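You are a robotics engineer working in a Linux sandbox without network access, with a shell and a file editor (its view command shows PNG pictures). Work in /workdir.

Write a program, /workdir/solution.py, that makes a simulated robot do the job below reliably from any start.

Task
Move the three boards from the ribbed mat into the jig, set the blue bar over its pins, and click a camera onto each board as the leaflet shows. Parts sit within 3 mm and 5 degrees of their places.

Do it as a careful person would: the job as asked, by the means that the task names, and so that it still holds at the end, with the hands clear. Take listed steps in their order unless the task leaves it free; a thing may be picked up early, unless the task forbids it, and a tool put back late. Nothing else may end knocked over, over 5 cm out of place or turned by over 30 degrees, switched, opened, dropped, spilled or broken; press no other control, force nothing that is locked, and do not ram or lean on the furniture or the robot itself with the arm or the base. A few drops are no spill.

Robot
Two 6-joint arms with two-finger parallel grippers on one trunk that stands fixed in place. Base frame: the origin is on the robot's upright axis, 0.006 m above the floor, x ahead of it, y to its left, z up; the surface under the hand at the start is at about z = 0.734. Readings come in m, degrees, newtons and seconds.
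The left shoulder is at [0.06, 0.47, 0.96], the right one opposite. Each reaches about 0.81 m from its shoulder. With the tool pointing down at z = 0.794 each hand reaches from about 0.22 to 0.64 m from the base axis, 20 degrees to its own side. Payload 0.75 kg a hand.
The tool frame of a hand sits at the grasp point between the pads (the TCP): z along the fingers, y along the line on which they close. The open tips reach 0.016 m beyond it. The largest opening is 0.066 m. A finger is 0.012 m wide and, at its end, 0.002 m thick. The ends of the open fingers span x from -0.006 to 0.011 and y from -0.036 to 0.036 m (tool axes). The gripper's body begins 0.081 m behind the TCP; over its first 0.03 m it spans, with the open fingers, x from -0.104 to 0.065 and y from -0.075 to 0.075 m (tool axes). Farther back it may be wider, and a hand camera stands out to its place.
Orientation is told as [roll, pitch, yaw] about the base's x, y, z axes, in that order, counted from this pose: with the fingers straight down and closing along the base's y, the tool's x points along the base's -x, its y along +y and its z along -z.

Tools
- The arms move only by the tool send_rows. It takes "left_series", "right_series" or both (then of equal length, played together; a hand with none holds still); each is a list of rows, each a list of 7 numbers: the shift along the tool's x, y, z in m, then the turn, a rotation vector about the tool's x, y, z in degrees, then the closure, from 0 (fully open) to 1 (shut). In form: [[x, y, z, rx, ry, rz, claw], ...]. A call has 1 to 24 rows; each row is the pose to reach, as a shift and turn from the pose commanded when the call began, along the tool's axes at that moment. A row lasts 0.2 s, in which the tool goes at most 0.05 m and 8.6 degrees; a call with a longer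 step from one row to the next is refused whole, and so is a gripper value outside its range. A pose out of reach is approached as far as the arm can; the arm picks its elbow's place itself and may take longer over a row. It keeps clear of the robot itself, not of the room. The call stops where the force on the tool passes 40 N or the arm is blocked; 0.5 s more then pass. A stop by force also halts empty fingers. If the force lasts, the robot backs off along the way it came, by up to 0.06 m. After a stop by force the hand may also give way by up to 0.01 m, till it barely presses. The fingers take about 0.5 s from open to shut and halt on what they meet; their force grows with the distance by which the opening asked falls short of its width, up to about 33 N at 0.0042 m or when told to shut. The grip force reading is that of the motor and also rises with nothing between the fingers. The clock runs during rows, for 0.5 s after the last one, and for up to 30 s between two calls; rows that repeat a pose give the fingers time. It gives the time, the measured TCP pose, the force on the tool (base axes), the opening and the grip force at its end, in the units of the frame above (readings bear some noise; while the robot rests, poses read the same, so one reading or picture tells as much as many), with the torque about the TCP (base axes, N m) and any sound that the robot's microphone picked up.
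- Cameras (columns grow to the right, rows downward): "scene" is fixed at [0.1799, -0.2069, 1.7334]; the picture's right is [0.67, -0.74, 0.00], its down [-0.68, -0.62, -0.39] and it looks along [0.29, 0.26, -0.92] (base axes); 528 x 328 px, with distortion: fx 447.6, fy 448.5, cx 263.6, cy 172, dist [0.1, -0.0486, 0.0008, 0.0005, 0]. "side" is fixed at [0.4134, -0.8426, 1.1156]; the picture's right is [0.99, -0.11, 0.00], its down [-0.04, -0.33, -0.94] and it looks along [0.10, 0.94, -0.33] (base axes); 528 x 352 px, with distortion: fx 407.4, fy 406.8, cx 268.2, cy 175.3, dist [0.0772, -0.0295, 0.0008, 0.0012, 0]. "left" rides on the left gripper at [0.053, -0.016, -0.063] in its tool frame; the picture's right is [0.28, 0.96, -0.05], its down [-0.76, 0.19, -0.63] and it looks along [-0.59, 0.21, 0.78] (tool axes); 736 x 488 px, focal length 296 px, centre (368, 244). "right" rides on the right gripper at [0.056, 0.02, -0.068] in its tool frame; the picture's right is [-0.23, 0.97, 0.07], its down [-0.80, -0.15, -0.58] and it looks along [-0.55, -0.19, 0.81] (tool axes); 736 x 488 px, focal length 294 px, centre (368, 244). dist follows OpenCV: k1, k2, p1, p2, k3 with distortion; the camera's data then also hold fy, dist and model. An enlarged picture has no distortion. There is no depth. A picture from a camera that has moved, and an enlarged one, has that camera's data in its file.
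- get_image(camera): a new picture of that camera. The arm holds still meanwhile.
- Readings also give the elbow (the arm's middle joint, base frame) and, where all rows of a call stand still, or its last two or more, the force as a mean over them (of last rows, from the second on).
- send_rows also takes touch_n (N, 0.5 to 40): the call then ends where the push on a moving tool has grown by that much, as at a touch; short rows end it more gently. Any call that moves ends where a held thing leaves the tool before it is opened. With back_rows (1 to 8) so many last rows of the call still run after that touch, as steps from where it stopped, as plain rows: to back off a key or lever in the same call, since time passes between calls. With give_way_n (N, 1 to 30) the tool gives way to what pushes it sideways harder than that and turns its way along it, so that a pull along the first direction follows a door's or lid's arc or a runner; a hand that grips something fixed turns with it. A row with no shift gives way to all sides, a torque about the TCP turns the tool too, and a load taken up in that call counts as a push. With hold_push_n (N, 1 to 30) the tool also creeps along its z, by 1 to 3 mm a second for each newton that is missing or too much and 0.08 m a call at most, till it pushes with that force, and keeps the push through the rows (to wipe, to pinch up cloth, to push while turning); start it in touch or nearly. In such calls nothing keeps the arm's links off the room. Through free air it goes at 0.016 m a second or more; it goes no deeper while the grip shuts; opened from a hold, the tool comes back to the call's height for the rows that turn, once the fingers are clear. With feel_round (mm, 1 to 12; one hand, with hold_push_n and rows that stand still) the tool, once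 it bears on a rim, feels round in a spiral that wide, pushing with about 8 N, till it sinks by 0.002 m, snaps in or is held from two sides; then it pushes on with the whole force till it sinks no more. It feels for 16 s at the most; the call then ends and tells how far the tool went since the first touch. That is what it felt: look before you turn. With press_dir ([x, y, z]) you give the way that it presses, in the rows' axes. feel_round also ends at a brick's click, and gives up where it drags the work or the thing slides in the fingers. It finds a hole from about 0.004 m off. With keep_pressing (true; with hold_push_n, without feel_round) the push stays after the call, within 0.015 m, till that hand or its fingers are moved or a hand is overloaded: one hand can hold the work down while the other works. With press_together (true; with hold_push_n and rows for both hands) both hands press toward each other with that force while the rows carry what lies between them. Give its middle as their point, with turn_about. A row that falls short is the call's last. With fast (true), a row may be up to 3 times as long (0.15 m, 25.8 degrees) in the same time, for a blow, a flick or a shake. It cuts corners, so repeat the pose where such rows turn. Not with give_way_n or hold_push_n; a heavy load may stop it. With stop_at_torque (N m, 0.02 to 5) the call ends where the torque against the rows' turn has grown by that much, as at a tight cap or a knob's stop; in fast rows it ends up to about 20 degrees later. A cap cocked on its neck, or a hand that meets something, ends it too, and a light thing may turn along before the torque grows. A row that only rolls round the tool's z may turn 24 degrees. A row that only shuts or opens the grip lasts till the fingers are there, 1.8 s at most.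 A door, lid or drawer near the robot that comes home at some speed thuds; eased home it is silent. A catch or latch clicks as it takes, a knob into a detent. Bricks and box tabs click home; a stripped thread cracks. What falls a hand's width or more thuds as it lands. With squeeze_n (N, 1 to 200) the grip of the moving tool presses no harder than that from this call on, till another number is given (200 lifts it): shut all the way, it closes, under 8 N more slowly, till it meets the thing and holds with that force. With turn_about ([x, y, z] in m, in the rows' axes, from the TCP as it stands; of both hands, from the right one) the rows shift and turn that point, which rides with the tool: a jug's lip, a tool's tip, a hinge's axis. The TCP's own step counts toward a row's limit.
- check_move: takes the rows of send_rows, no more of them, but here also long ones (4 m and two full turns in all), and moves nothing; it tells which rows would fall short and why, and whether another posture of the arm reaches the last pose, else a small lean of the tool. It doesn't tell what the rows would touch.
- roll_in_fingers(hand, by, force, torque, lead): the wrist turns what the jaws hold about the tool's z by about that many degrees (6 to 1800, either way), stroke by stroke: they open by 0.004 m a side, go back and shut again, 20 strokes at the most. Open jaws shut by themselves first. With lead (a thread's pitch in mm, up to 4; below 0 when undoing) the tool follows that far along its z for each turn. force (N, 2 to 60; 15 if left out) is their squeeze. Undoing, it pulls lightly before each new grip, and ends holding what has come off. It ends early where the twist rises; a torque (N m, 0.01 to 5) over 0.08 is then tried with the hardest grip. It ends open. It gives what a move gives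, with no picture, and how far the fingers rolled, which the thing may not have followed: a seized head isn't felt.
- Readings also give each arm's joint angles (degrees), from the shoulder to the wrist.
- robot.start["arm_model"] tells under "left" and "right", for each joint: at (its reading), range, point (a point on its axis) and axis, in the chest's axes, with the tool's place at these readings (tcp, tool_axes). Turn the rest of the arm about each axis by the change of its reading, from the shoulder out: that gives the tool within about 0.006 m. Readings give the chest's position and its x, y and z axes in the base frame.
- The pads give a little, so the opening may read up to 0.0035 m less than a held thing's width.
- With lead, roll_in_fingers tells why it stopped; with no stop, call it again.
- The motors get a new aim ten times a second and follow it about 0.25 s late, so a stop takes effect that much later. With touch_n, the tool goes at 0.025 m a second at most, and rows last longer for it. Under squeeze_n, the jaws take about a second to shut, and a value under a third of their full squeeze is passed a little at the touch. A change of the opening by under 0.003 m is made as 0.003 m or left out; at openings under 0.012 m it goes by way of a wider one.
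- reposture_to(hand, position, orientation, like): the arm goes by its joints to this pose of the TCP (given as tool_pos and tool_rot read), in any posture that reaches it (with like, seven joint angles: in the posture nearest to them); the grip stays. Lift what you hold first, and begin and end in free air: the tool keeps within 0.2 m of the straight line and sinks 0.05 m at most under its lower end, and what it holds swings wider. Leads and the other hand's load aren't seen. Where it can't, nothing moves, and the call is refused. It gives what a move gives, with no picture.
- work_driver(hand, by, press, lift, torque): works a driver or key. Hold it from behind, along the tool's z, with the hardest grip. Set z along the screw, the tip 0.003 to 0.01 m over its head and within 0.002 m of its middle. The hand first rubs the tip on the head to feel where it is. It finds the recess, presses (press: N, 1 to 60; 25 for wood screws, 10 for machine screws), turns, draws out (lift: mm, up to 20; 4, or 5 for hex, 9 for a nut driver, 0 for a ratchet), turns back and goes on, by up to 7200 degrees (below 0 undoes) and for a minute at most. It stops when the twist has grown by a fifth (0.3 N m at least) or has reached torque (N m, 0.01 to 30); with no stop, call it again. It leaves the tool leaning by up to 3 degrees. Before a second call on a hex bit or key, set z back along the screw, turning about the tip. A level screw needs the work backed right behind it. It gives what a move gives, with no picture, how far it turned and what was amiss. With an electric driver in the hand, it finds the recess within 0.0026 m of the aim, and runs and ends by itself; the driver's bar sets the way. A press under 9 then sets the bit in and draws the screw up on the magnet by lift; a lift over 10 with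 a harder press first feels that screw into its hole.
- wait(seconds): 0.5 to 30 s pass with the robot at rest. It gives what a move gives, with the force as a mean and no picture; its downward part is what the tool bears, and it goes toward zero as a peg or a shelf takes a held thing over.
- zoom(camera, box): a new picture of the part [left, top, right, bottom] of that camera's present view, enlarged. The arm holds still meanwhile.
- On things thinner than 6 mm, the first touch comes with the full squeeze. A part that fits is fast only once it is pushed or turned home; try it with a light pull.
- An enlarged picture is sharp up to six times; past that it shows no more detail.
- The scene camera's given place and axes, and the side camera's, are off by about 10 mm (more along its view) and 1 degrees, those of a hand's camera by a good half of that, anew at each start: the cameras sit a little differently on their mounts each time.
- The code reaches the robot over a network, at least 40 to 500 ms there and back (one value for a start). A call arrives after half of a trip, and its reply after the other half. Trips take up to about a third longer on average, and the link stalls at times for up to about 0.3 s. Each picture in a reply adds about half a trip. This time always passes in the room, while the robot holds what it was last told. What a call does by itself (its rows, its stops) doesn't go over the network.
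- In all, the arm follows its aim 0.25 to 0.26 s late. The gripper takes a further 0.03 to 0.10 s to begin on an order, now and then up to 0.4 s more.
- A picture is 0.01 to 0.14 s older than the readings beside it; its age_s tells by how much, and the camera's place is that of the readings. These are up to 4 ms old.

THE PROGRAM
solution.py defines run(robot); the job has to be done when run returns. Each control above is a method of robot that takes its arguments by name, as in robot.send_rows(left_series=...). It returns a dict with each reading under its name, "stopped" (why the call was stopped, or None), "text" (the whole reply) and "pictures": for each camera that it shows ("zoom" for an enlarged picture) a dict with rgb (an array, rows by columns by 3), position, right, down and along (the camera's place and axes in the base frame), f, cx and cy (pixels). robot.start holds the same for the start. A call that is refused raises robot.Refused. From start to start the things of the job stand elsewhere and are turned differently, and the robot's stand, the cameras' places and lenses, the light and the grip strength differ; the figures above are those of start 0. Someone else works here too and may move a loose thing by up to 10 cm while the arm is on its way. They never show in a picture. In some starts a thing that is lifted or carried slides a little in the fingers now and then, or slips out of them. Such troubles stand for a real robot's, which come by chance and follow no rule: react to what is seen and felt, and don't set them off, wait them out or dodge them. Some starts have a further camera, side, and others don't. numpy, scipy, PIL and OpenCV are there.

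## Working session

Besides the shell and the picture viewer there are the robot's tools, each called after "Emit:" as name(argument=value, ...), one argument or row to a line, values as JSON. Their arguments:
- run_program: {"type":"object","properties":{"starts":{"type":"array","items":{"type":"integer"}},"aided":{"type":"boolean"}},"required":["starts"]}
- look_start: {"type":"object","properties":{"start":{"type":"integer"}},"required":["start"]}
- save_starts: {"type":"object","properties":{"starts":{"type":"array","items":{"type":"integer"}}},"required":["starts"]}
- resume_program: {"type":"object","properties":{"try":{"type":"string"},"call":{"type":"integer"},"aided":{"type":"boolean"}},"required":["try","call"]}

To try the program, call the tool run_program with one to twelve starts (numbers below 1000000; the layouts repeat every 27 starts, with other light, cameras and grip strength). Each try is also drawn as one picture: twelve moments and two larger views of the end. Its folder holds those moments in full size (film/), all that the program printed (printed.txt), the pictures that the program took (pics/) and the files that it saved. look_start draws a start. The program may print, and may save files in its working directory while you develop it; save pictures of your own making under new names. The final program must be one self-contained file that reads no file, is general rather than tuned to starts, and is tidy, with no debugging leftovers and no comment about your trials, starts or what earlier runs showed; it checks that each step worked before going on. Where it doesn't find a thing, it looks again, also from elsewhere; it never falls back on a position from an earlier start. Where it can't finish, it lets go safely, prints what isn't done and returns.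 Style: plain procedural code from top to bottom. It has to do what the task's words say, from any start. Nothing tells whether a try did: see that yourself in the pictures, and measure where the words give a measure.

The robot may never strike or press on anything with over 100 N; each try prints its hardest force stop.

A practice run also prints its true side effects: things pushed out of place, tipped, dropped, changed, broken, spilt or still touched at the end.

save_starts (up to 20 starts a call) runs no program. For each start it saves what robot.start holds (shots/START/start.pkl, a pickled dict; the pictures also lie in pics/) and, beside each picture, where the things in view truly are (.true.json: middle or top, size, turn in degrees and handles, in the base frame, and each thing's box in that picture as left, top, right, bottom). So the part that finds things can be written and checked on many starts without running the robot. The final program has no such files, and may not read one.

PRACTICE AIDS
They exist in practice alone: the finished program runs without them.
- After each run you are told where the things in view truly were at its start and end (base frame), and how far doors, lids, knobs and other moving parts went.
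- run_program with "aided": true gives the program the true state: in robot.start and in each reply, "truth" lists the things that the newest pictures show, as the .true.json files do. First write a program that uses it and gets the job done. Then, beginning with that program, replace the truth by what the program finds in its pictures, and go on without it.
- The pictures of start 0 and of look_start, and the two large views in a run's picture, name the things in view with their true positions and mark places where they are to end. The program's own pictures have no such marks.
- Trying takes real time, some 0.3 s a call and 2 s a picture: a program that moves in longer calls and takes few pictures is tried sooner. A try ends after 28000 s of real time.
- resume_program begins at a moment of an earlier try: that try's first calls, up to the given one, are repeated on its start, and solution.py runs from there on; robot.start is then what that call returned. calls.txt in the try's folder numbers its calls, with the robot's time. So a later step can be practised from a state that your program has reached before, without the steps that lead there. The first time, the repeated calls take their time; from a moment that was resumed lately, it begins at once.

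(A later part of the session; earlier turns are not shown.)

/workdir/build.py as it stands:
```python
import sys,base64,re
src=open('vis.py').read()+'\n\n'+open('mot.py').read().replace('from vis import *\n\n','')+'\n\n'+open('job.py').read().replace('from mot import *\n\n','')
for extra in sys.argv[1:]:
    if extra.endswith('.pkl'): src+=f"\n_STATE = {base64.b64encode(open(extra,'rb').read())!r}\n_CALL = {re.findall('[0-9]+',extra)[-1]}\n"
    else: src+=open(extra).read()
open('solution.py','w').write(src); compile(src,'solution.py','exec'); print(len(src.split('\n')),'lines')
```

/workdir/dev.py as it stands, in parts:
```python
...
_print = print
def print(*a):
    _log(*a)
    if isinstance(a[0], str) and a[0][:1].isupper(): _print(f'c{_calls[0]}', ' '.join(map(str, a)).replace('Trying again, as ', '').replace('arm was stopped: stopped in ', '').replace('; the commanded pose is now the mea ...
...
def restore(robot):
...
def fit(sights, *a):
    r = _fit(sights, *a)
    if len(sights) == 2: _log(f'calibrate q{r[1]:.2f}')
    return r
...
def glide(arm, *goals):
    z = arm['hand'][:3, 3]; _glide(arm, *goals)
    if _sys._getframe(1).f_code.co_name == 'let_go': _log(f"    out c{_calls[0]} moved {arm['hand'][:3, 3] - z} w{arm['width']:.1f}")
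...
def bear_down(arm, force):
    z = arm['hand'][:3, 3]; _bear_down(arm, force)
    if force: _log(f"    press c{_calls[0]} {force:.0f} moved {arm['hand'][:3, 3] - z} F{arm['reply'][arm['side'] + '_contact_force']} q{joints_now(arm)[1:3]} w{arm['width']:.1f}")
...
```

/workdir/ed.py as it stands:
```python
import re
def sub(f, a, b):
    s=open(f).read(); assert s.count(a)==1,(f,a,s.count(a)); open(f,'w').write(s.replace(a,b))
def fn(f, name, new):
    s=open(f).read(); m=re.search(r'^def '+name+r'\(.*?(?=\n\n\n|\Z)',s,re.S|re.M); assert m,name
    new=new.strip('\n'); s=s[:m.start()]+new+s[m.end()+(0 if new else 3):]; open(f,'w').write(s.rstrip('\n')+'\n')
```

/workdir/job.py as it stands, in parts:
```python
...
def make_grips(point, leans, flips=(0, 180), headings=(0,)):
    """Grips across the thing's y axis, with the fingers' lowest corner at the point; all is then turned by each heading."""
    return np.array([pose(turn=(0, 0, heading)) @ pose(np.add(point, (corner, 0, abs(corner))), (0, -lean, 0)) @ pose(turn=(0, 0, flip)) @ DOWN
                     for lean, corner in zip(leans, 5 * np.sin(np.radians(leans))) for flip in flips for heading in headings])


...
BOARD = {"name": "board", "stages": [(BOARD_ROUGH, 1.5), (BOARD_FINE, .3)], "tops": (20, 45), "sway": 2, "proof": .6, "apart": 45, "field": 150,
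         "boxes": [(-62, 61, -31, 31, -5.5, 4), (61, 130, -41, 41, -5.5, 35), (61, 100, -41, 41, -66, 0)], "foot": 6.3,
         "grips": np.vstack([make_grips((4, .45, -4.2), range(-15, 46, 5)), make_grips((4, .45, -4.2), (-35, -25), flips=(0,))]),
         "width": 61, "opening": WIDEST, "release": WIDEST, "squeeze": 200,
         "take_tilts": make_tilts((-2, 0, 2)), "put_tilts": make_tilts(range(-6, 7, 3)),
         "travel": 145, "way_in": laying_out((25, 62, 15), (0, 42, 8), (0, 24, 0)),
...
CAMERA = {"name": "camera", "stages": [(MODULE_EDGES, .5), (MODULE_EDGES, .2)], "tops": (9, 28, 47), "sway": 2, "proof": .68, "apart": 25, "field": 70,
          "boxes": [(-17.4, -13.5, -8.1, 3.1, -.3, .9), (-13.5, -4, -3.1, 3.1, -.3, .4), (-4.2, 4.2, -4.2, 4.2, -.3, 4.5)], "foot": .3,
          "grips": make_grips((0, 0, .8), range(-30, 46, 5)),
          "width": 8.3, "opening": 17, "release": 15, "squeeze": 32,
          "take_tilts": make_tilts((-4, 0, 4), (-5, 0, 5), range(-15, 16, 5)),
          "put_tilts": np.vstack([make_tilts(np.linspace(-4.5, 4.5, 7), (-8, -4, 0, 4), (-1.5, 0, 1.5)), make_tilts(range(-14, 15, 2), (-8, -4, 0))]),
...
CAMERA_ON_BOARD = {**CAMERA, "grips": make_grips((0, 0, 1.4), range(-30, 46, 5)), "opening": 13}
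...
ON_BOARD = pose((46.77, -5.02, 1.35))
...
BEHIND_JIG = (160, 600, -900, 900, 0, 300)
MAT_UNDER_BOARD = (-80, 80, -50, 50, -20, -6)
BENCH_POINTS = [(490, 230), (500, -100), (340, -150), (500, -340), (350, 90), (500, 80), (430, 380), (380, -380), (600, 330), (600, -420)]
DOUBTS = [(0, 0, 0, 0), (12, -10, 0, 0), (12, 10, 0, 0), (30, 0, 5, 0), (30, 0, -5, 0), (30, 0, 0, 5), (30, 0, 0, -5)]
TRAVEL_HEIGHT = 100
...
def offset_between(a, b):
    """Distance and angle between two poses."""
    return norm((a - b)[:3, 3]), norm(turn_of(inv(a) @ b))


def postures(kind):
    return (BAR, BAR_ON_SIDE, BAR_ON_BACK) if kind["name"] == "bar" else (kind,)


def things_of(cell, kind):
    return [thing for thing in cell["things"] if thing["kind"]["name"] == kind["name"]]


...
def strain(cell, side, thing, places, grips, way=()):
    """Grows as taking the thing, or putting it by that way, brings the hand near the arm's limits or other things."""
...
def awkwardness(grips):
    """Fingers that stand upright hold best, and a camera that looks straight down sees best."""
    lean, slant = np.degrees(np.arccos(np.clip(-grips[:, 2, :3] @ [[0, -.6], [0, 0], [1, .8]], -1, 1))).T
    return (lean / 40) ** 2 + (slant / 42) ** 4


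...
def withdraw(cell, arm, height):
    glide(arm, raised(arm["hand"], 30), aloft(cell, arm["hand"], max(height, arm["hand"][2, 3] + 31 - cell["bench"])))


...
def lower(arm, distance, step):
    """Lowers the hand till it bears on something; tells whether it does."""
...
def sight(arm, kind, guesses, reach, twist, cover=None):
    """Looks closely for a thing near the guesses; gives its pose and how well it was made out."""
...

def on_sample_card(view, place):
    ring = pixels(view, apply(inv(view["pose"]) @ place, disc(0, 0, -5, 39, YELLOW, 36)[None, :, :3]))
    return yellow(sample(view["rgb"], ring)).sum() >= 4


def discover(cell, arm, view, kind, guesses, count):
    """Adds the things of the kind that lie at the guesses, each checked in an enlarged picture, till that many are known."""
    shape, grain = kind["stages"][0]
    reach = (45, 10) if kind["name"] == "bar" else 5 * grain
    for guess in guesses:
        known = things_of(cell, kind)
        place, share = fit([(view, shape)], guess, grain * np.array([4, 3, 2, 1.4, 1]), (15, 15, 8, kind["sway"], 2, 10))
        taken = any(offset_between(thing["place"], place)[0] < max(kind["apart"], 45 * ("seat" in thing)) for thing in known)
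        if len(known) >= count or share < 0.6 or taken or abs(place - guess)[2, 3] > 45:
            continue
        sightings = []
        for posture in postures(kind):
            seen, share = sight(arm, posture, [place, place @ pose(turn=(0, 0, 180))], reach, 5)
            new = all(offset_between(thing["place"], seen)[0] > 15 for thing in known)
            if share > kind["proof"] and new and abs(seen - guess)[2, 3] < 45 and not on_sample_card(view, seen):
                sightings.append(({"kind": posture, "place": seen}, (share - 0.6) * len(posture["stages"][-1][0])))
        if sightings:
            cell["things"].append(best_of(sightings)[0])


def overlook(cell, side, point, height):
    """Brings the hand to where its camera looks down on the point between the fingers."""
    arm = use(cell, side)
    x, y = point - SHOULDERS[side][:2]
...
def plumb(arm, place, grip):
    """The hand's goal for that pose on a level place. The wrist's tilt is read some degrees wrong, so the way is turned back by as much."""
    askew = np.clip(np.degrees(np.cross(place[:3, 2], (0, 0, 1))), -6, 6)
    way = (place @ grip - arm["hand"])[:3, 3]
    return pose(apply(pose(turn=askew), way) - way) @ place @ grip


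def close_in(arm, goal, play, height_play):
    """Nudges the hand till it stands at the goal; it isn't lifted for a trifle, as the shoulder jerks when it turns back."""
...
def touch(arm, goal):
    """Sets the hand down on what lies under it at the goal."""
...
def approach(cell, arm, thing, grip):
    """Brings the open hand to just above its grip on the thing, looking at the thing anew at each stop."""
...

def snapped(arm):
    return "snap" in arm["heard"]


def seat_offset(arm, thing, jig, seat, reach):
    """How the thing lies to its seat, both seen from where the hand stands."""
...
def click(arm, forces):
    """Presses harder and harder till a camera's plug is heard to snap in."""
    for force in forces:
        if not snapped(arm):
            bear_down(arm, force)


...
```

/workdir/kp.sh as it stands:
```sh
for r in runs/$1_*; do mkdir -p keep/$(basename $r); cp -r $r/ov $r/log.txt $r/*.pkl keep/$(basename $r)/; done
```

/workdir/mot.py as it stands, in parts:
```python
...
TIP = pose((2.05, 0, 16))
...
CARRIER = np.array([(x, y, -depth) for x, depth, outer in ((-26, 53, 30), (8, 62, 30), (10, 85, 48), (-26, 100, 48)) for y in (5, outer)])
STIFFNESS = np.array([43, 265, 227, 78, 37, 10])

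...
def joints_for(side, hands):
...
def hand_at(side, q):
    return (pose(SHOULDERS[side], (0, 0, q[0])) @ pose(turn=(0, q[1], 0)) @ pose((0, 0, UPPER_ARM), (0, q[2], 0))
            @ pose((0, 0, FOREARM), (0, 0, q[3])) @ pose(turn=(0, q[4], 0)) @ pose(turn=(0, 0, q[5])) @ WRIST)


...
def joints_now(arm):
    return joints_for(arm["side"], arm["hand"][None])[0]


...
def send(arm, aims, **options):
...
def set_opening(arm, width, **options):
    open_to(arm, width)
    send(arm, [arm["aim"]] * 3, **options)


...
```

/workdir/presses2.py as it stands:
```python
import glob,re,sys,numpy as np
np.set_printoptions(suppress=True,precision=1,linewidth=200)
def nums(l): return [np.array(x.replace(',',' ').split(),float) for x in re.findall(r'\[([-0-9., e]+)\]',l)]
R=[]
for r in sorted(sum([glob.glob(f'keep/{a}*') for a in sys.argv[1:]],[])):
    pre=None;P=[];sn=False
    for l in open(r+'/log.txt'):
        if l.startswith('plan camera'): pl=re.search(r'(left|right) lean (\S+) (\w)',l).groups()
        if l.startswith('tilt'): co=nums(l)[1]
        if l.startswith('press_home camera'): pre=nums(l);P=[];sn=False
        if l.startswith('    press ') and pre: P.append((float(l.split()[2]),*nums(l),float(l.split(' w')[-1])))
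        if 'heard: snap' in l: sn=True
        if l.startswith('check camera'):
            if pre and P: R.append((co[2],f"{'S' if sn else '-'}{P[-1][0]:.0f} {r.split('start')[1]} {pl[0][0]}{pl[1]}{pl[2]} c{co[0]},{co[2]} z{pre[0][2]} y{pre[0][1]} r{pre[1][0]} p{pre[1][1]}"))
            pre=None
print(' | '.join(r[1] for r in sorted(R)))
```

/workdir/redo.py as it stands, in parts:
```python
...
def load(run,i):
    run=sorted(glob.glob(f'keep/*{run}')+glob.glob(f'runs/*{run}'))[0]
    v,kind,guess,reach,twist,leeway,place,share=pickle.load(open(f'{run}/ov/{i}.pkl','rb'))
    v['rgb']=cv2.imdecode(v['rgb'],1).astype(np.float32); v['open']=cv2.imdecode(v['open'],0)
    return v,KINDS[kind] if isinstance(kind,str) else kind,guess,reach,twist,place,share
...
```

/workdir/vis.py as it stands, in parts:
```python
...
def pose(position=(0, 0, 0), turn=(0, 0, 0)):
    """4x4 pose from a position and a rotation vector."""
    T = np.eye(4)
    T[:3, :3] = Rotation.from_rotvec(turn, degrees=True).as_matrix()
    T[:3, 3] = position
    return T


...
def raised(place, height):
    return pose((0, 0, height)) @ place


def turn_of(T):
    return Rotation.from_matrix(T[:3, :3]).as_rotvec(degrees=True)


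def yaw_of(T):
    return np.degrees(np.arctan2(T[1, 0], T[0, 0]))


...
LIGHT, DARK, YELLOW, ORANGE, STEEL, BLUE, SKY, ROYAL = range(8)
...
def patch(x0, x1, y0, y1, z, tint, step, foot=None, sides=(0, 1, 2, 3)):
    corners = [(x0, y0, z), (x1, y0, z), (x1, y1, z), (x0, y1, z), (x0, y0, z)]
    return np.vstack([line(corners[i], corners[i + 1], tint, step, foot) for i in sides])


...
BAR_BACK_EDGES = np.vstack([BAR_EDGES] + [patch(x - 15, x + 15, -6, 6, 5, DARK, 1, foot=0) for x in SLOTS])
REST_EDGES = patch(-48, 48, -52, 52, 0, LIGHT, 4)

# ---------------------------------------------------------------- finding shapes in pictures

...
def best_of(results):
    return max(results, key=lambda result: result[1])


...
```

```bash
cd /workdir && cp job.py job_065.py && cp vis.py vis_065.py
python - <<'E'
from ed import *
sub('vis.py','REST_EDGES = patch(-48, 48, -52, 52, 0, LIGHT, 4)\n','REST_EDGES = patch(-48, 48, -52, 52, 0, LIGHT, 4)\nSAMPLE_CARD_EDGES = patch(-95, 69, -38, 46, -3, YELLOW, 3)\n')
fn('job.py','on_sample_card','''
def on_sample_card(view, board):
    return fit([(view, SAMPLE_CARD_EDGES)], board, (8, 6, 4, 3, 2))[1] > 0.65
''')
fn('job.py','discover','''
def discover(cell, arm, view, kind, guesses, count):
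    """Adds the things of the kind that lie at the guesses, each checked in an enlarged picture, till that many are known."""
    shape, grain = kind["stages"][0]
    reach = (45, 10) if kind["name"] == "bar" else 5 * grain
    for guess in guesses:
        known = things_of(cell, kind)
        place, share = best_of(fit([(view, shape)], guess @ pose(turn=(0, 0, turn)), grain * np.array([6, 4, 3, 2, 1.4, 1]),
                                   (40, 40, 20, 2 * kind["sway"], 4, 15)) for turn in (0, 90))
        taken = any(offset_between(thing["place"], place)[0] < max(kind["apart"], 45 * ("seat" in thing)) for thing in known)
        if len(known) >= count or share < 0.6 or taken or abs(place - guess)[2, 3] > 45:
            continue
        sightings = []
        for posture in postures(kind):
            seen, share = sight(arm, posture, [place, place @ pose(turn=(0, 0, 180))], reach, 5)
            new = all(offset_between(thing["place"], seen)[0] > 15 for thing in known)
            if kind is BOARD and on_sample_card(view, seen):
                cell["fixed"].append((seen, SAMPLE_BOARD))
            elif share > kind["proof"] and new and abs(seen - guess)[2, 3] < 45:
                sightings.append(({"kind": posture, "place": seen}, (share - 0.6) * len(posture["stages"][-1][0])))
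        if sightings:
            cell["things"].append(best_of(sightings)[0])
''')
sub('job.py','MAT_UNDER_BOARD = (-80, 80, -50, 50, -20, -6)\n','MAT_UNDER_BOARD = (-80, 80, -50, 50, -20, -6)\nSAMPLE_BOARD = (-95, 69, -38, 46, -8, 5)\n')
fn('job.py','snapped','''
def snapped(arm):
    """Tells whether a plug was heard to snap in, and not to pop out again."""
    return arm["heard"].rfind("snap") > arm["heard"].rfind("pop")
''')
E
cat > x.py <<'E'

def _run(robot):
    cell = restore(robot); arm = cell['arms']['left']; jig = cell['jig']
    seat = [t for t in things_of(cell, BOARD) if t['seat'][1, 3] > 50][0]['seat'] @ ON_BOARD
    cam = min(things_of(cell, CAMERA), key=lambda t: offset_between(t['place'], jig['place'] @ seat)[0]); cam['kind'] = CAMERA_ON_BOARD
    V = {'A': (0, (0, 0, 4.4), range(-60, 61, 15)), 'B': (3.5, (0, 0, 4.4), range(-60, 61, 15)), 'C': (3.5, (0, 0, 4.4), (0,)), 'D': (3, (-8, 0, .4), (0,)), 'E': (0, (-8, 0, .4), (0,))}
    def state():
        return seat_offset(arm, cam, jig, seat, 4)
    for k in range(20):
        name = 'ABCDE'[k % 5]; opening, point, headings = V[name]
        G = make_grips(point, range(20, 51, 5), flips=(180,), headings=headings)
        grip = G[np.argmin(awkwardness(G) + strain(cell, arm["side"], cam, cam["place"], G))]
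        try:
            approach(cell, arm, cam, raised(grip, 4.4 - point[2])); a = state()
            set_opening(arm, opening); w = arm['width']
            touch(arm, plumb(arm, cam["place"], grip)); h0 = arm['hand']
            click(arm, (3, 6))
            send(arm, [pose(3 * (-1) ** k * cam['place'][:3, 1]) @ arm['aim']] * 4)
            mv = (arm['hand'] - h0)[:3, 3] @ cam['place'][:3, :3]
            bear_down(arm, 0); glide(arm, raised(arm["hand"], 20)); set_opening(arm, 40); seat_offset(arm, cam, jig, seat, 8); b = state()
            _print(name, f'w{w:.1f} yaw {yaw_of(a):.1f}->{yaw_of(b):.1f} mv', mv, 'z', round(b[2, 3], 1))
        except Mishap as m:
            _print(name, m); withdraw(cell, arm, 95)
        if snapped(arm): _print('snapped'); break
E
python build.py dev.py keep/065_start57/state347.pkl x.py
```

```text
1517 lines
```

Emit:
resume_program(
  try="065_start57",
  call=347,
)

```text
start 57: the program ran to its end; ended at 1552 s after 533 calls; force stops 0; side effects: none; picture: runs/066_start57/film.png
truly, at the start (base frame, m): terminal board middle [0.49, 0.364, 0.757], turned -77.0 degrees; terminal board middle [0.506, 0.283, 0.757], turned 112.0 degrees; terminal board middle [0.564, 0.166, 0.757], turned 97.0 degrees; hold-down bar middle [0.355, -0.035, 0.746], turned 102.0 degrees; scanner camera module middle [0.481, -0.273, 0.755], turned -106.0 degrees; scanner camera module middle [0.466, -0.319, 0.755], turned -111.0 degrees; scanner camera module middle [0.533, -0.287, 0.755], turned -105.0 degrees; scanner camera module middle [0.514, -0.333, 0.755], turned 66.0 degrees; third receipt printer middle [0.469, 0.154, 0.762], turned to -12.9 degrees (shut 0.0, open 40.0); second receipt printer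 middle [0.417, 0.247, 0.762], turned to -12.9 degrees (shut 0.0, open 40.0); module rest middle [0.499, -0.302, 0.745], turned -108.0 degrees; ribbed foam mat middle [0.551, 0.277, 0.745], turned -74.0 degrees; first receipt printer middle [0.582, 0.385, 0.769], turned to -0.0 degrees (shut 0.0, open 40.0)
truly, at the end (base frame, m): terminal board middle [0.563, 0.058, 0.761], turned -91.0 degrees; terminal board middle [0.562, -0.034, 0.761], turned -91.0 degrees; terminal board middle [0.559, -0.127, 0.761], turned -91.0 degrees; hold-down bar middle [0.514, -0.034, 0.771], turned 89.0 degrees; scanner camera module middle [0.602, 0.05, 0.766], turned -97.0 degrees; scanner camera module middle [0.466, -0.319, 0.755], turned -111.0 degrees; scanner camera module middle [0.533, -0.287, 0.755], turned -105.0 degrees; scanner camera module middle [0.514, -0.333, 0.755], turned 66.0 degrees; first receipt printer middle [0.657, 0.055, 0.773], turned to -0.0 degrees (shut 0.0, open 40.0); second receipt printer middle [0.655, -0.042, 0.773], turned to -0.0 degrees (shut 0.0, open 40.0); third receipt printer middle [0.654, -0.128, 0.773], turned to -0.0 degrees (shut 0.0, open 40.0); ribbed foam mat middle [0.552, 0.277, 0.745], turned -73.0 degrees; camera leaflet middle [0.823, -0.061, 0.87], turned -87.0 degrees; carton of card readers middle [0.844, 0.259, 0.82], turned -80.0 degrees; carton of shield cans middle [0.843, 0.263, 0.765], turned -75.0 degrees; module rest middle [0.499, -0.302, 0.745], turned -108.0 degrees
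truly, parts that move: third receipt printer turns from 0 (shut) to 40 (open) degrees: -12.9 at the start, -85 to -0 on the way, -0 at the end; second receipt printer turns from 0 (shut) to 40 (open) degrees: -12.9 at the start, -85 to 1.4 on the way, -0 at the end; first receipt printer turns from 0 (shut) to 40 (open) degrees: -0 at the start, -85 to -0 on the way, -0 at the end
A w0.0 yaw 0.4->3.1 mv [ 2.2  4.5 -1.6] z 1.5
B w3.3 yaw 3.1->2.7 mv [-0.   1.1 -1.2] z 1.5
C w4.0 yaw 2.7->-1.8 mv [ 3.   4.9 -2.3] z 1.6
D w3.9 yaw -1.8->1.1 mv [-0.3  0.1 -0.9] z 1.0
E w0.0 yaw 1.1->-0.5 mv [-0.3  0.1 -0.4] z 1.2
A w0.0 yaw -0.6->1.3 mv [-0.5  1.1 -0.9] z 1.6
B w4.2 yaw 1.3->7.3 mv [-0.3  1.6 -1.1] z 1.5
C w4.0 yaw 7.3->10.4 mv [ 2.9  2.8 -1.7] z 1.5
D w2.2 yaw 10.5->10.2 mv [-1.1  4.2 -1.3] z 1.4
E w0.0 yaw 10.2->10.9 mv [-1.  -1.6 -0.8] z 1.5
A w0.0 yaw 11.0->-3.6 mv [-0.7  4.8 -6.2] z 1.5
B w3.9 yaw -3.6->-1.4 mv [ 0.3  3.1 -1.9] z 1.6
C w3.9 yaw -1.3->-1.9 mv [ 1.4  4.9 -1.6] z 1.6
D w3.9 yaw -1.9->3.9 mv [ 0.5  0.8 -0.7] z 2.9
E w0.0 yaw 3.9->1.6 mv [-0.3  0.3 -0.9] z 1.2
A w0.0 yaw 1.5->1.0 mv [ 1.2  0.7 -0.9] z 1.3
B w3.7 yaw 0.9->-2.5 mv [ 1.6  2.2 -1.1] z 1.7
C w3.4 yaw -2.5->-5.6 mv [ 0.5  3.9 -1.1] z 1.7
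D w3.2 yaw -5.6->-5.2 mv [ 0.2  0.6 -0.9] z 1.6
E w0.0 yaw -5.1->-5.7 mv [ 0.2  0.6 -0.8] z 1.5
real 545 cpu 40
```

```bash
cd /workdir; cat > x.py <<'E'

def _run(robot):
    cell = restore(robot); arm = cell['arms']['left']; jig = cell['jig']
    seat = [t for t in things_of(cell, BOARD) if t['seat'][1, 3] > 50][0]['seat'] @ ON_BOARD
    cam = min(things_of(cell, CAMERA), key=lambda t: offset_between(t['place'], jig['place'] @ seat)[0]); cam['kind'] = CAMERA_ON_BOARD
    V = {'E': (0, (-8, 0, .4), (0,)), 'F': (0, (-10, 0, .4), (0,)), 'G': (0, (-8, 0, .4), (-30,)), 'H': (0, (-10, 0, .4), (-30,))}
    def state():
        return seat_offset(arm, cam, jig, seat, 4)
    D = []
    for h, lean in (0, 35), (-30, 35), (10, 45):
        grip = make_grips((0, 0, 4.4), [lean], (180,), (h,))[0]
        approach(cell, arm, cam, grip); set_opening(arm, 0)
        close_in(arm, plumb(arm, cam["place"], pose((0, 21.5, 3)) @ grip), 1.5, 3); lower(arm, 12, 4)
        for f in 2, 8, 14, 20, 26, 14, 2:
            bear_down(arm, f); r = robot.wait(seconds=1)
            D.append((f, joints_for('left', arm['aim'][None])[0], joints_now(arm), r['left_contact_force'], r['left_moment']))
        bear_down(arm, 0); glide(arm, raised(arm["hand"], 20))
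    _pickle.dump(D, open('stiff.pkl', 'wb'))
    for k in range(13):
        name = 'EFGH'[k % 4]; opening, point, headings = V[name]
        G = pose(point) @ make_grips((0, 0, 0), range(20, 51, 5), flips=(180,), headings=headings)
        i = np.argmin(awkwardness(G) + strain(cell, arm["side"], cam, cam["place"], G)); grip = G[i]
        try:
            approach(cell, arm, cam, raised(grip, 4.4 - point[2])); a = state()
            set_opening(arm, opening); w = arm['width']
            touch(arm, plumb(arm, cam["place"], grip)); h0 = arm['hand']
            if k < 12:
                click(arm, (3, 6))
                send(arm, [pose(3 * (-1) ** (k // 4) * cam['place'][:3, 1]) @ arm['aim']] * 4)
            else: click(arm, (5, 10, 15, 20, 26))
            mv = (arm['hand'] - h0)[:3, 3] @ cam['place'][:3, :3]
            bear_down(arm, 0); glide(arm, raised(arm["hand"], 20)); set_opening(arm, 40); seat_offset(arm, cam, jig, seat, 8); b = state()
            _print(name, f'lean {20 + 5 * i} yaw {yaw_of(a):.1f}->{yaw_of(b):.1f} mv', mv, 'z', round(b[2, 3], 1))
        except Mishap as m:
            _print(name, m); withdraw(cell, arm, 95)
        if snapped(arm): _print('snapped'); break
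E
python build.py dev.py keep/065_start57/state347.pkl x.py
```

```text
1529 lines
```

Emit:
resume_program(
  try="065_start57",
  call=347,
)

```text
start 57: the program ran to its end; ended at 1551 s after 459 calls; force stops 0; side effects: none; picture: runs/067_start57/film.png
truly, at the start (base frame, m): terminal board middle [0.49, 0.364, 0.757], turned -77.0 degrees; terminal board middle [0.506, 0.283, 0.757], turned 112.0 degrees; terminal board middle [0.564, 0.166, 0.757], turned 97.0 degrees; hold-down bar middle [0.355, -0.035, 0.746], turned 102.0 degrees; scanner camera module middle [0.481, -0.273, 0.755], turned -106.0 degrees; scanner camera module middle [0.466, -0.319, 0.755], turned -111.0 degrees; scanner camera module middle [0.533, -0.287, 0.755], turned -105.0 degrees; scanner camera module middle [0.514, -0.333, 0.755], turned 66.0 degrees; third receipt printer middle [0.469, 0.154, 0.762], turned to -12.9 degrees (shut 0.0, open 40.0); second receipt printer middle [0.417, 0.247, 0.762], turned to -12.9 degrees (shut 0.0, open 40.0); module rest middle [0.499, -0.302, 0.745], turned -108.0 degrees; ribbed foam mat middle [0.551, 0.277, 0.745], turned -74.0 degrees; first receipt printer middle [0.582, 0.385, 0.769], turned to -0.0 degrees (shut 0.0, open 40.0)
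truly, at the end (base frame, m): terminal board middle [0.562, 0.058, 0.761], turned -91.0 degrees; terminal board middle [0.562, -0.034, 0.761], turned -91.0 degrees; terminal board middle [0.559, -0.127, 0.761], turned -91.0 degrees; hold-down bar middle [0.514, -0.034, 0.771], turned 89.0 degrees; scanner camera module middle [0.602, 0.05, 0.765], turned -101.0 degrees; scanner camera module middle [0.466, -0.319, 0.755], turned -111.0 degrees; scanner camera module middle [0.533, -0.287, 0.755], turned -105.0 degrees; scanner camera module middle [0.514, -0.333, 0.755], turned 66.0 degrees; first receipt printer middle [0.656, 0.055, 0.773], turned to -0.0 degrees (shut 0.0, open 40.0); second receipt printer middle [0.655, -0.042, 0.773], turned to -0.0 degrees (shut 0.0, open 40.0); third receipt printer middle [0.654, -0.128, 0.773], turned to -0.0 degrees (shut 0.0, open 40.0); ribbed foam mat middle [0.552, 0.277, 0.745], turned -73.0 degrees; camera leaflet middle [0.823, -0.061, 0.87], turned -87.0 degrees; carton of card readers middle [0.844, 0.259, 0.82], turned -80.0 degrees; carton of shield cans middle [0.843, 0.263, 0.765], turned -75.0 degrees; module rest middle [0.499, -0.302, 0.745], turned -108.0 degrees
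truly, parts that move: third receipt printer turns from 0 (shut) to 40 (open) degrees: -12.9 at the start, -12.9 to -0 on the way, -0 at the end; second receipt printer turns from 0 (shut) to 40 (open) degrees: -12.9 at the start, -12.9 to -0 on the way, -0 at the end; first receipt printer turns from 0 (shut) to 40 (open) degrees: -0 at the start, -0 to 0.2 on the way, -0 at the end
E lean 45 yaw 0.5->-0.1 mv [ 0.6 -0.1 -0.8] z 1.5
F lean 40 yaw -0.1->-2.2 mv [-0.5  0.7 -1.9] z 1.5
G lean 40 yaw -2.3->-2.8 mv [-0.4  0.1 -0.9] z 1.5
H lean 40 yaw -2.8->-8.9 mv [-0.3  0.3 -0.5] z 1.6
E lean 35 yaw -8.9->-9.1 mv [ 0.3 -0.1 -0.3] z 1.4
F lean 35 yaw -9.1->-9.9 mv [-0.   0.6 -1.1] z 1.4
G lean 40 yaw -9.9->-10.6 mv [-0.1  0.  -0.4] z 1.6
H lean 40 yaw -10.5->-6.8 mv [-1.1  0.7 -0.9] z 1.8
E lean 35 yaw -6.8->-10.7 mv [-0.7  0.5 -0.9] z 1.4
F lean 35 yaw -10.7->-11.5 mv [ 1.2 -0.6 -1.1] z 1.9
G lean 40 yaw -11.6->-11.8 mv [-0.2  0.1 -0.4] z 1.7
H lean 40 yaw -11.9->-8.8 mv [-0.1  0.1 -0.7] z 2.2
E lean 35 yaw -8.9->-10.0 mv [-2.   1.7 -2. ] z 0.4
snapped
real 500 cpu 28
```

```bash
cd /workdir && sh kp.sh 067; grep -E "press|snap" keep/067_start57/log.txt | tail -5 | cut -c1-100; cat > t.py <<'E'
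from job import *
import pickle
np.set_printoptions(suppress=True,precision=2,linewidth=200)
D=pickle.load(open('runs/067_start57/stiff.pkl','rb'))
X=[];Y=[]
for f,aim,q,F,M in D:
    H=[hand_at('left',a)@inv(TIP) for a in (q,*(q+.01*np.eye(6)))]
    J=np.array([np.r_[(h-H[0])[:3,3]/1000,np.radians(turn_of(h@inv(H[0])))] for h in H[1:]])/np.radians(.01)
    tau=-J@np.r_[F,M]; X.append(np.radians(aim-q)); Y.append(tau)
    print(f,F,M,'d',aim-q,'q',q)
X=np.array(X).reshape(3,7,6);Y=np.array(Y).reshape(3,7,6)
X-=X.mean(1,keepdims=True);Y-=Y.mean(1,keepdims=True)
print((X*Y).sum(1)/(X*X).sum(1))
E
python t.py
```

```text
    press c770 3 moved [-0.2 -0.  -0.5] F[1.6, 0.4, 5.4] q[67.3 52.7] w0.0
    press c771 6 moved [ 0.2  0.1 -0.1] F[1.8, -0.1, 7.8] q[67.3 52.7] w0.0
    press c798 5 moved [-0.6  1.2 -0.6] F[-0.9, 1.7, 8.4] q[73.8 36.7] w0.0
    !! 799 ['heard: snap'] None
    press c799 10 moved [-0.9  0.9 -1.4] F[1.6, -1.1, 10.7] q[73.9 36.8] w0.0
2 [-2.1, 3.2, 4.1] [-0.07, -0.05, -0.04] d [ 0.05 -0.57  0.25 -0.06 -0.13 -0.07] q [-45.43  80.03  23.81  36.46  57.15 124.44]
8 [4.4, -4.2, 8.5] [0.01, -0.04, -0.02] d [ 0.08  0.56  0.16 -1.03  0.94  0.4 ] q [-45.47  79.86  24.33  36.88  56.74 124.36]
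14 [7.6, -6.6, 14.7] [-0.06, -0.09, 0.02] d [ 0.05  1.47  0.66 -1.35  1.46  0.19] q [-45.48  79.66  24.9   37.14  56.24 124.55]
20 [9.9, -9.1, 16.7] [-0.16, -0.27, -0.05] d [ 0.04  2.63  0.7  -1.94  2.19  0.59] q [-45.48  79.16  26.    37.52  55.43 124.39]
26 [15.5, -13.2, 21.7] [-0.08, -0.24, 0.0] d [ 0.05  3.74  0.68 -2.83  3.01  0.84] q [-45.49  78.44  27.68  38.33  54.24 123.98]
14 [2.1, -1.2, 16.2] [-0.09, -0.15, -0.04] d [ 0.15  1.13  1.56 -1.15  0.49 -0.31] q [-45.6   78.58  27.36  38.4   54.68 124.68]
2 [3.0, -2.8, 7.3] [0.03, -0.01, 0.02] d [ 0.06 -0.31 -0.23 -0.3   0.36 -0.16] q [-45.62  78.41  27.71  38.56  54.4  125.1 ]
2 [0.3, -0.1, 2.4] [-0.04, -0.05, -0.02] d [ 0.03 -0.42 -0.13 -0.16  0.33  0.08] q [-39.7   70.29  42.36  18.46  35.87 163.17]
8 [1.1, -0.5, 8.9] [-0.11, -0.18, 0.04] d [ 0.05  0.42  0.68 -0.27  0.6   0.08] q [-39.74  70.33  42.2   18.57  36.4  163.3 ]
14 [4.7, -2.9, 13.5] [-0.19, -0.27, -0.03] d [-0.01  1.28  1.26 -0.3   1.75 -0.17] q [-39.71  70.39  42.05  18.53  36.73 163.75]
20 [5.4, -4.9, 19.4] [-0.25, -0.35, -0.03] d [ 0.11  2.16  1.99 -0.66  2.24  0.3 ] q [-39.81  70.46  41.76  18.68  37.5  163.77]
26 [11.8, -8.9, 21.1] [-0.37, -0.33, -0.03] d [ 0.07  3.22  2.28 -0.72  3.29  0.03] q [-39.86  70.35  41.76  18.7   38.09 164.08]
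14 [6.1, -5.3, 13.2] [-0.08, -0.12, -0.01] d [ 0.07  1.28  1.36 -0.38  1.21 -0.13] q [-39.91  70.4   41.49  18.72  38.86 164.5 ]
2 [1.0, -0.5, 6.2] [0.01, 0.0, -0.01] d [ 0.04 -0.49 -0.01 -0.13  0.39 -0.02] q [-39.94  70.47  41.43  18.85  38.6  164.68]
2 [3.2, -3.3, 6.2] [0.02, 0.0, 0.01] d [ 0.02  0.03 -0.91 -1.09  0.56  0.76] q [-48.95  81.75  27.12  55.96  56.82  99.75]
8 [-0.3, 1.1, 9.8] [-0.03, -0.09, 0.02] d [-0.02  1.6  -1.65 -1.5   1.15  1.2 ] q [-48.93  80.97  28.85  56.56  56.2   99.14]
14 [3.3, -3.2, 12.5] [0.04, -0.11, 0.0] d [-0.01  2.41 -0.85 -1.91  1.03  0.93] q [-48.92  80.26  30.34  56.95  55.63  98.85]
20 [2.5, -3.3, 18.5] [0.03, -0.14, 0.01] d [-0.02  3.62 -1.03 -2.69  1.42  1.39] q [-48.9   79.19  32.53  57.5   54.54  98.15]
26 [3.8, -3.8, 24.0] [0.01, -0.23, 0.02] d [-0.01  3.9   0.55 -3.35  0.91  0.93] q [-48.89  78.7   33.7   58.14  53.87  97.93]
14 [1.8, -2.5, 13.4] [-0.01, -0.09, 0.05] d [ 0.06  2.06 -0.04 -1.57  0.74  0.55] q [-48.95  78.33  34.36  58.23  53.41  98.03]
2 [1.1, -1.5, 4.9] [-0.05, -0.06, 0.01] d [-0.01  0.27 -1.15 -0.82  0.8   0.8 ] q [-48.94  78.04  35.04  58.79  52.99  97.76]
[[-298.11  196.54  189.85   51.73   86.06    2.52]
 [ 390.82  231.19  248.93   71.76   82.36    3.37]
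 [ 221.75  169.34  154.31   61.41  -14.44   -1.2 ]]
```

```bash
cd /workdir; python - <<'E'
from ed import *
sub('mot.py','STIFFNESS = np.array([43, 265, 227, 78, 37, 10])','STIFFNESS = np.array([43, 240, 230, 65, 85, 10])')
sub('x.py',"V = {'E': (0, (-8, 0, .4), (0,)), 'F': (0, (-10, 0, .4), (0,)), 'G': (0, (-8, 0, .4), (-30,)), 'H': (0, (-10, 0, .4), (-30,))}","V = {'E': (0, (-7.5, 0, .4), (-30,)), 'F': (0, (0, 0, 4.4), (-30,)), 'G': (0, (-7, 0, .4), (-45,)), 'H': (0, (-7.5, 0, .4), (-15,))}")
E
python build.py dev.py keep/065_start57/state347.pkl x.py
```

```text
1529 lines
```

Emit:
resume_program(
  try="065_start57",
  call=347,
)

```text
start 57: the program ran to its end; ended at 1083 s after 154 calls; force stops 0; side effects: none; picture: runs/068_start57/film.png
truly, at the start (base frame, m): terminal board middle [0.49, 0.364, 0.757], turned -77.0 degrees; terminal board middle [0.506, 0.283, 0.757], turned 112.0 degrees; terminal board middle [0.564, 0.166, 0.757], turned 97.0 degrees; hold-down bar middle [0.355, -0.035, 0.746], turned 102.0 degrees; scanner camera module middle [0.481, -0.273, 0.755], turned -106.0 degrees; scanner camera module middle [0.466, -0.319, 0.755], turned -111.0 degrees; scanner camera module middle [0.533, -0.287, 0.755], turned -105.0 degrees; scanner camera module middle [0.514, -0.333, 0.755], turned 66.0 degrees; third receipt printer middle [0.469, 0.154, 0.762], turned to -12.9 degrees (shut 0.0, open 40.0); second receipt printer middle [0.417, 0.247, 0.762], turned to -12.9 degrees (shut 0.0, open 40.0); module rest middle [0.499, -0.302, 0.745], turned -108.0 degrees; ribbed foam mat middle [0.551, 0.277, 0.745], turned -74.0 degrees; first receipt printer middle [0.582, 0.385, 0.769], turned to -0.0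 degrees (shut 0.0, open 40.0)
truly, at the end (base frame, m): terminal board middle [0.562, 0.055, 0.764], turned -92.0 degrees; terminal board middle [0.562, -0.034, 0.761], turned -91.0 degrees; terminal board middle [0.559, -0.127, 0.761], turned -91.0 degrees; hold-down bar middle [0.513, -0.033, 0.772], turned 89.0 degrees; scanner camera module middle [0.602, 0.047, 0.771], turned -60.0 degrees; scanner camera module middle [0.466, -0.319, 0.755], turned -111.0 degrees; scanner camera module middle [0.533, -0.287, 0.755], turned -105.0 degrees; scanner camera module middle [0.514, -0.333, 0.755], turned 66.0 degrees; first receipt printer middle [0.657, 0.059, 0.775], turned to -6.1 degrees (shut 0.0, open 40.0); second receipt printer middle [0.655, -0.042, 0.773], turned to -0.0 degrees (shut 0.0, open 40.0); third receipt printer middle [0.654, -0.128, 0.773], turned to -0.0 degrees (shut 0.0, open 40.0); ribbed foam mat middle [0.552, 0.277, 0.745], turned -73.0 degrees; camera leaflet middle [0.823, -0.061, 0.87], turned -87.0 degrees; carton of card readers middle [0.844, 0.259, 0.82], turned -80.0 degrees; carton of shield cans middle [0.843, 0.263, 0.765], turned -75.0 degrees; module rest middle [0.499, -0.302, 0.745], turned -108.0 degrees
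truly, parts that move: third receipt printer turns from 0 (shut) to 40 (open) degrees: -12.9 at the start, -12.9 to -0 on the way, -0 at the end; second receipt printer turns from 0 (shut) to 40 (open) degrees: -12.9 at the start, -12.9 to -0 on the way, -0 at the end; first receipt printer turns from 0 (shut) to 40 (open) degrees: -0 at the start, -6.1 to 0.6 on the way, -6.1 at the end
E the camera was not seen where it was expected
F the camera was not seen where it was expected
G the camera was not seen where it was expected
H the camera was not seen where it was expected
E the camera was not seen where it was expected
F the camera was not seen where it was expected
G the camera was not seen where it was expected
H the camera was not seen where it was expected
E the camera was not seen where it was expected
F the camera was not seen where it was expected
G the camera was not seen where it was expected
H the camera was not seen where it was expected
E the camera was not seen where it was expected
real 208 cpu 17
```

```bash
cd /workdir && sh kp.sh 068; grep -E "press|snap" keep/068_start57/log.txt | tail -4 | cut -c1-100; sed -i 's/067_/068_/; s/,.q.,q)/,q[1:3])/' t.py; python t.py
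```

```text
    press c440 20 moved [-1.3  1.3  0. ] F[3.6, -3.4, 21.7] q[79.  33.9] w0.0
    press c442 26 moved [-0.8  5.4 -8.1] F[5.1, -2.5, 20.5] q[78.5 36.5] w0.0
    press c444 14 moved [-0.2 -0.3  0. ] F[1.8, -2.6, 14.6] q[78.2 37.1] w0.0
    press c446 2 moved [-0.2 -0.1  0.3] F[3.5, -5.3, 3.6] q[78.1 37.7] w0.0
2 [0.0, -1.4, 5.8] [-0.04, 0.0, 0.01] d [ 0.12 -0.3  -0.05 -0.51  0.16  0.43] [79.71 24.85]
8 [-0.6, -0.7, 11.8] [-0.08, -0.05, -0.04] d [ 0.08  0.8   0.24 -1.12  0.56  0.32] [79.63 25.16]
14 [1.7, -3.0, 18.2] [-0.07, -0.17, -0.01] d [ 0.08  1.6   1.14 -1.51  0.5   0.33] [79.71 25.12]
20 [6.3, -4.3, 20.2] [-0.09, -0.14, -0.04] d [ 0.01  3.48 -0.22 -2.45  2.14  1.  ] [78.87 26.99]
26 [3.1, -5.3, 28.6] [-0.07, -0.27, -0.02] d [ 0.04  4.48  0.16 -3.24  2.49  1.12] [78.   29.03]
14 [4.9, -5.1, 15.9] [-0.02, -0.11, 0.03] d [ 0.02  2.43 -0.47 -1.75  1.76  0.67] [77.26 30.61]
2 [2.2, -2.2, 4.9] [-0.05, -0.09, -0.06] d [ 0.07  0.58 -1.87 -1.04  1.54  1.  ] [76.44 32.47]
2 [1.4, -1.5, 3.8] [0.01, -0.04, 0.06] d [-0.05  0.69 -1.24 -0.14  1.21  0.19] [70.04 43.14]
8 [-1.0, 0.8, 11.4] [-0.09, -0.05, -0.04] d [ 0.01  1.72 -0.88 -0.82  1.77  0.39] [70.04 43.3 ]
14 [0.9, -1.0, 17.8] [-0.09, -0.11, 0.01] d [-0.01  2.62 -0.06 -0.89  1.93  0.45] [70.13 43.23]
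20 [0.9, -1.9, 24.4] [-0.04, -0.05, 0.06] d [-0.06  3.67  0.37 -0.93  2.55  0.4 ] [70.14 43.32]
26 [0.4, -0.3, 29.8] [-0.25, -0.22, -0.01] d [-0.06  4.65  1.05 -0.9   2.73  0.06] [70.14 43.31]
14 [1.2, -1.0, 18.4] [-0.04, -0.04, 0.04] d [-0.03  2.7  -0.07 -0.55  1.84  0.03] [70.15 43.25]
2 [-0.7, 1.3, 9.0] [-0.08, -0.04, -0.04] d [ 0.06  0.78 -1.32 -0.6   1.06  0.4 ] [70.13 43.28]
2 [2.7, -3.8, 6.6] [-0.01, -0.05, -0.06] d [-0.01  1.81 -3.59 -2.03  1.68  2.01] [81.45 28.41]
8 [2.1, -2.6, 9.8] [-0.03, -0.1, 0.05] d [-0.01  3.08 -3.46 -2.29  1.68  2.22] [80.88 29.71]
14 [1.7, -3.4, 15.9] [0.04, -0.1, 0.02] d [-0.04  4.48 -4.04 -3.78  2.23  3.27] [79.86 32.12]
20 [3.0, -4.5, 21.0] [0.02, -0.18, -0.01] d [-0.03  5.22 -2.86 -3.97  1.81  2.47] [79.04 33.88]
26 [5.9, -2.5, 20.6] [0.01, -0.24, -0.02] d [-0.43  5.9  -3.19 -4.9   2.61  3.  ] [78.49 36.51]
14 [2.2, -1.7, 14.4] [0.0, -0.16, 0.02] d [-0.02  3.69 -2.26 -2.89  1.53  2.14] [78.25 37.12]
2 [2.9, -4.0, 3.4] [0.02, -0.01, -0.03] d [ 0.07  1.71 -3.3  -1.96  1.44  2.22] [78.1  37.71]
[[ 192.76  192.26   91.14   55.54   42.15   -0.57]
 [-270.02  239.88  235.22   46.88   88.75   -5.38]
 [ 231.01  156.49   62.73   47.67   -8.63   -0.23]]
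```

```bash
cd /workdir && python - <<'E'
from ed import *
sub('x.py',"for h, lean in (0, 35), (-30, 35), (10, 45):","for h, lean in ():")
E
python build.py dev.py keep/065_start57/state347.pkl x.py
```

```text
1529 lines
```

Emit:
resume_program(
  try="065_start57",
  call=347,
)

```text
start 57: the program ran to its end; ended at 1014 s after 196 calls; force stops 0; side effects: none; picture: runs/069_start57/film.png
truly, at the start (base frame, m): terminal board middle [0.49, 0.364, 0.757], turned -77.0 degrees; terminal board middle [0.506, 0.283, 0.757], turned 112.0 degrees; terminal board middle [0.564, 0.166, 0.757], turned 97.0 degrees; hold-down bar middle [0.355, -0.035, 0.746], turned 102.0 degrees; scanner camera module middle [0.481, -0.273, 0.755], turned -106.0 degrees; scanner camera module middle [0.466, -0.319, 0.755], turned -111.0 degrees; scanner camera module middle [0.533, -0.287, 0.755], turned -105.0 degrees; scanner camera module middle [0.514, -0.333, 0.755], turned 66.0 degrees; third receipt printer middle [0.469, 0.154, 0.762], turned to -12.9 degrees (shut 0.0, open 40.0); second receipt printer middle [0.417, 0.247, 0.762], turned to -12.9 degrees (shut 0.0, open 40.0); module rest middle [0.499, -0.302, 0.745], turned -108.0 degrees; ribbed foam mat middle [0.551, 0.277, 0.745], turned -74.0 degrees; first receipt printer middle [0.582, 0.385, 0.769], turned to -0.0 degrees (shut 0.0, open 40.0)
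truly, at the end (base frame, m): terminal board middle [0.563, 0.057, 0.761], turned -91.0 degrees; terminal board middle [0.562, -0.034, 0.761], turned -91.0 degrees; terminal board middle [0.559, -0.127, 0.761], turned -91.0 degrees; hold-down bar middle [0.514, -0.034, 0.771], turned 89.0 degrees; scanner camera module middle [0.602, 0.049, 0.767], turned -123.0 degrees; scanner camera module middle [0.466, -0.319, 0.755], turned -111.0 degrees; scanner camera module middle [0.533, -0.287, 0.755], turned -105.0 degrees; scanner camera module middle [0.514, -0.333, 0.755], turned 66.0 degrees; first receipt printer middle [0.657, 0.055, 0.773], turned to -0.0 degrees (shut 0.0, open 40.0); second receipt printer middle [0.655, -0.042, 0.773], turned to -0.0 degrees (shut 0.0, open 40.0); third receipt printer middle [0.654, -0.128, 0.773], turned to -0.0 degrees (shut 0.0, open 40.0); camera leaflet middle [0.823, -0.061, 0.87], turned -87.0 degrees; ribbed foam mat middle [0.552, 0.277, 0.745], turned -73.0 degrees; carton of card readers middle [0.844, 0.259, 0.82], turned -80.0 degrees; carton of shield cans middle [0.843, 0.263, 0.765], turned -75.0 degrees; module rest middle [0.499, -0.302, 0.745], turned -108.0 degrees
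truly, parts that move: third receipt printer turns from 0 (shut) to 40 (open) degrees: -12.9 at the start, -12.9 to -0 on the way, -0 at the end; second receipt printer turns from 0 (shut) to 40 (open) degrees: -12.9 at the start, -12.9 to -0 on the way, -0 at the end; first receipt printer turns from 0 (shut) to 40 (open) degrees: -0 at the start, -0 to -0 on the way, -0 at the end
E lean 40 yaw 0.4->1.7 mv [-0.3  0.2 -0.5] z 1.5
F lean 40 yaw 1.7->9.1 mv [ 0.9  1.6 -1. ] z 1.6
G lean 45 yaw 8.9->10.1 mv [-0.7  0.2 -1.1] z 1.5
H lean 40 yaw 10.1->9.9 mv [-0.7  0.1 -0.8] z 1.5
E lean 35 yaw 9.9->9.6 mv [ 0.6 -0.3 -0.5] z 2.1
F lean 40 yaw 9.4->10.4 mv [ 3.   2.1 -1.4] z 1.9
G the camera was not seen where it was expected
H the camera was not seen where it was expected
E the camera was not seen where it was expected
F the camera was not seen where it was expected
G the camera was not seen where it was expected
H the camera was not seen where it was expected
E the camera was not seen where it was expected
real 205 cpu 21
```

```bash
cd /workdir && sh kp.sh 069; grep -n "check camera" keep/069_start57/log.txt | tail -1; awk '/check camera/{b=""} {b=b"\n"$0} END{print b}' keep/069_start57/log.txt | head -16 | sed 's/  */ /g' | cut -c1-120
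```

```text
122:check camera [0.3 0.9 2.5] [ 0.1 -0.2 10.2]

check camera [0.3 0.9 2.5] [ 0.1 -0.2 10.2]
 nudge c511 [-0.8 -0.6 -8.3] miss [-0.2 -0.6 -0.1] spare [-2.5] F[-1.6, 0.4, 1.3] w0.0
 nudge c512 [ 0.2 0.6 -6.4] miss [ 0. -0.9 2.2] spare [-4.2] F[-1.4, 2.3, 2.8] w0.0
 press c513 3 moved [-0.2 -1.1 -0.4] F[-0.9, 0.3, 6.1] q[66.7 56.9] w0.0
 press c514 6 moved [-0.2 -0.4 -0.2] F[0.7, -0.6, 6.9] q[66.8 57. ] w0.0
 #67 c519 camera r8 q0.27 d[3.4 1.9 3. ] [-0.4 0.7 -7.9]
 #68 c522 camera approach r32 q0.47 d[ 3.2 -5.4 3.8] [-4.3 0.3 11.1]
 #69 c525 camera approach r32 q0.37 d[ 7.6 -1.5 -18.3] [ 0.2 -0.3 -9.2]
 #70 c528 camera approach r32 q0.35 d[8. 3.6 7.6] [-4.3 5.8 -6.7]
 #71 c531 camera approach r32 q0.47 d[ 1.2 -3.2 1.1] [-0.4 -4.8 8.3]
 #72 c534 camera approach r32 q0.49 d[ 3.1 -4.6 4.7] [ 4.8 -0.5 12.2]
 #73 c536 camera approach r8 q0.46 d[1.7 1. 0.5] [-0.3 -1. 2.8]
 #74 c540 camera approach r32 q0.49 d[-0.2 -0.5 -0.1] [-0.2 0.4 10.5]
 #75 c542 camera approach r8 q0.48 d[0.8 0.5 0.6] [-0.1 -0.2 1. ]
```

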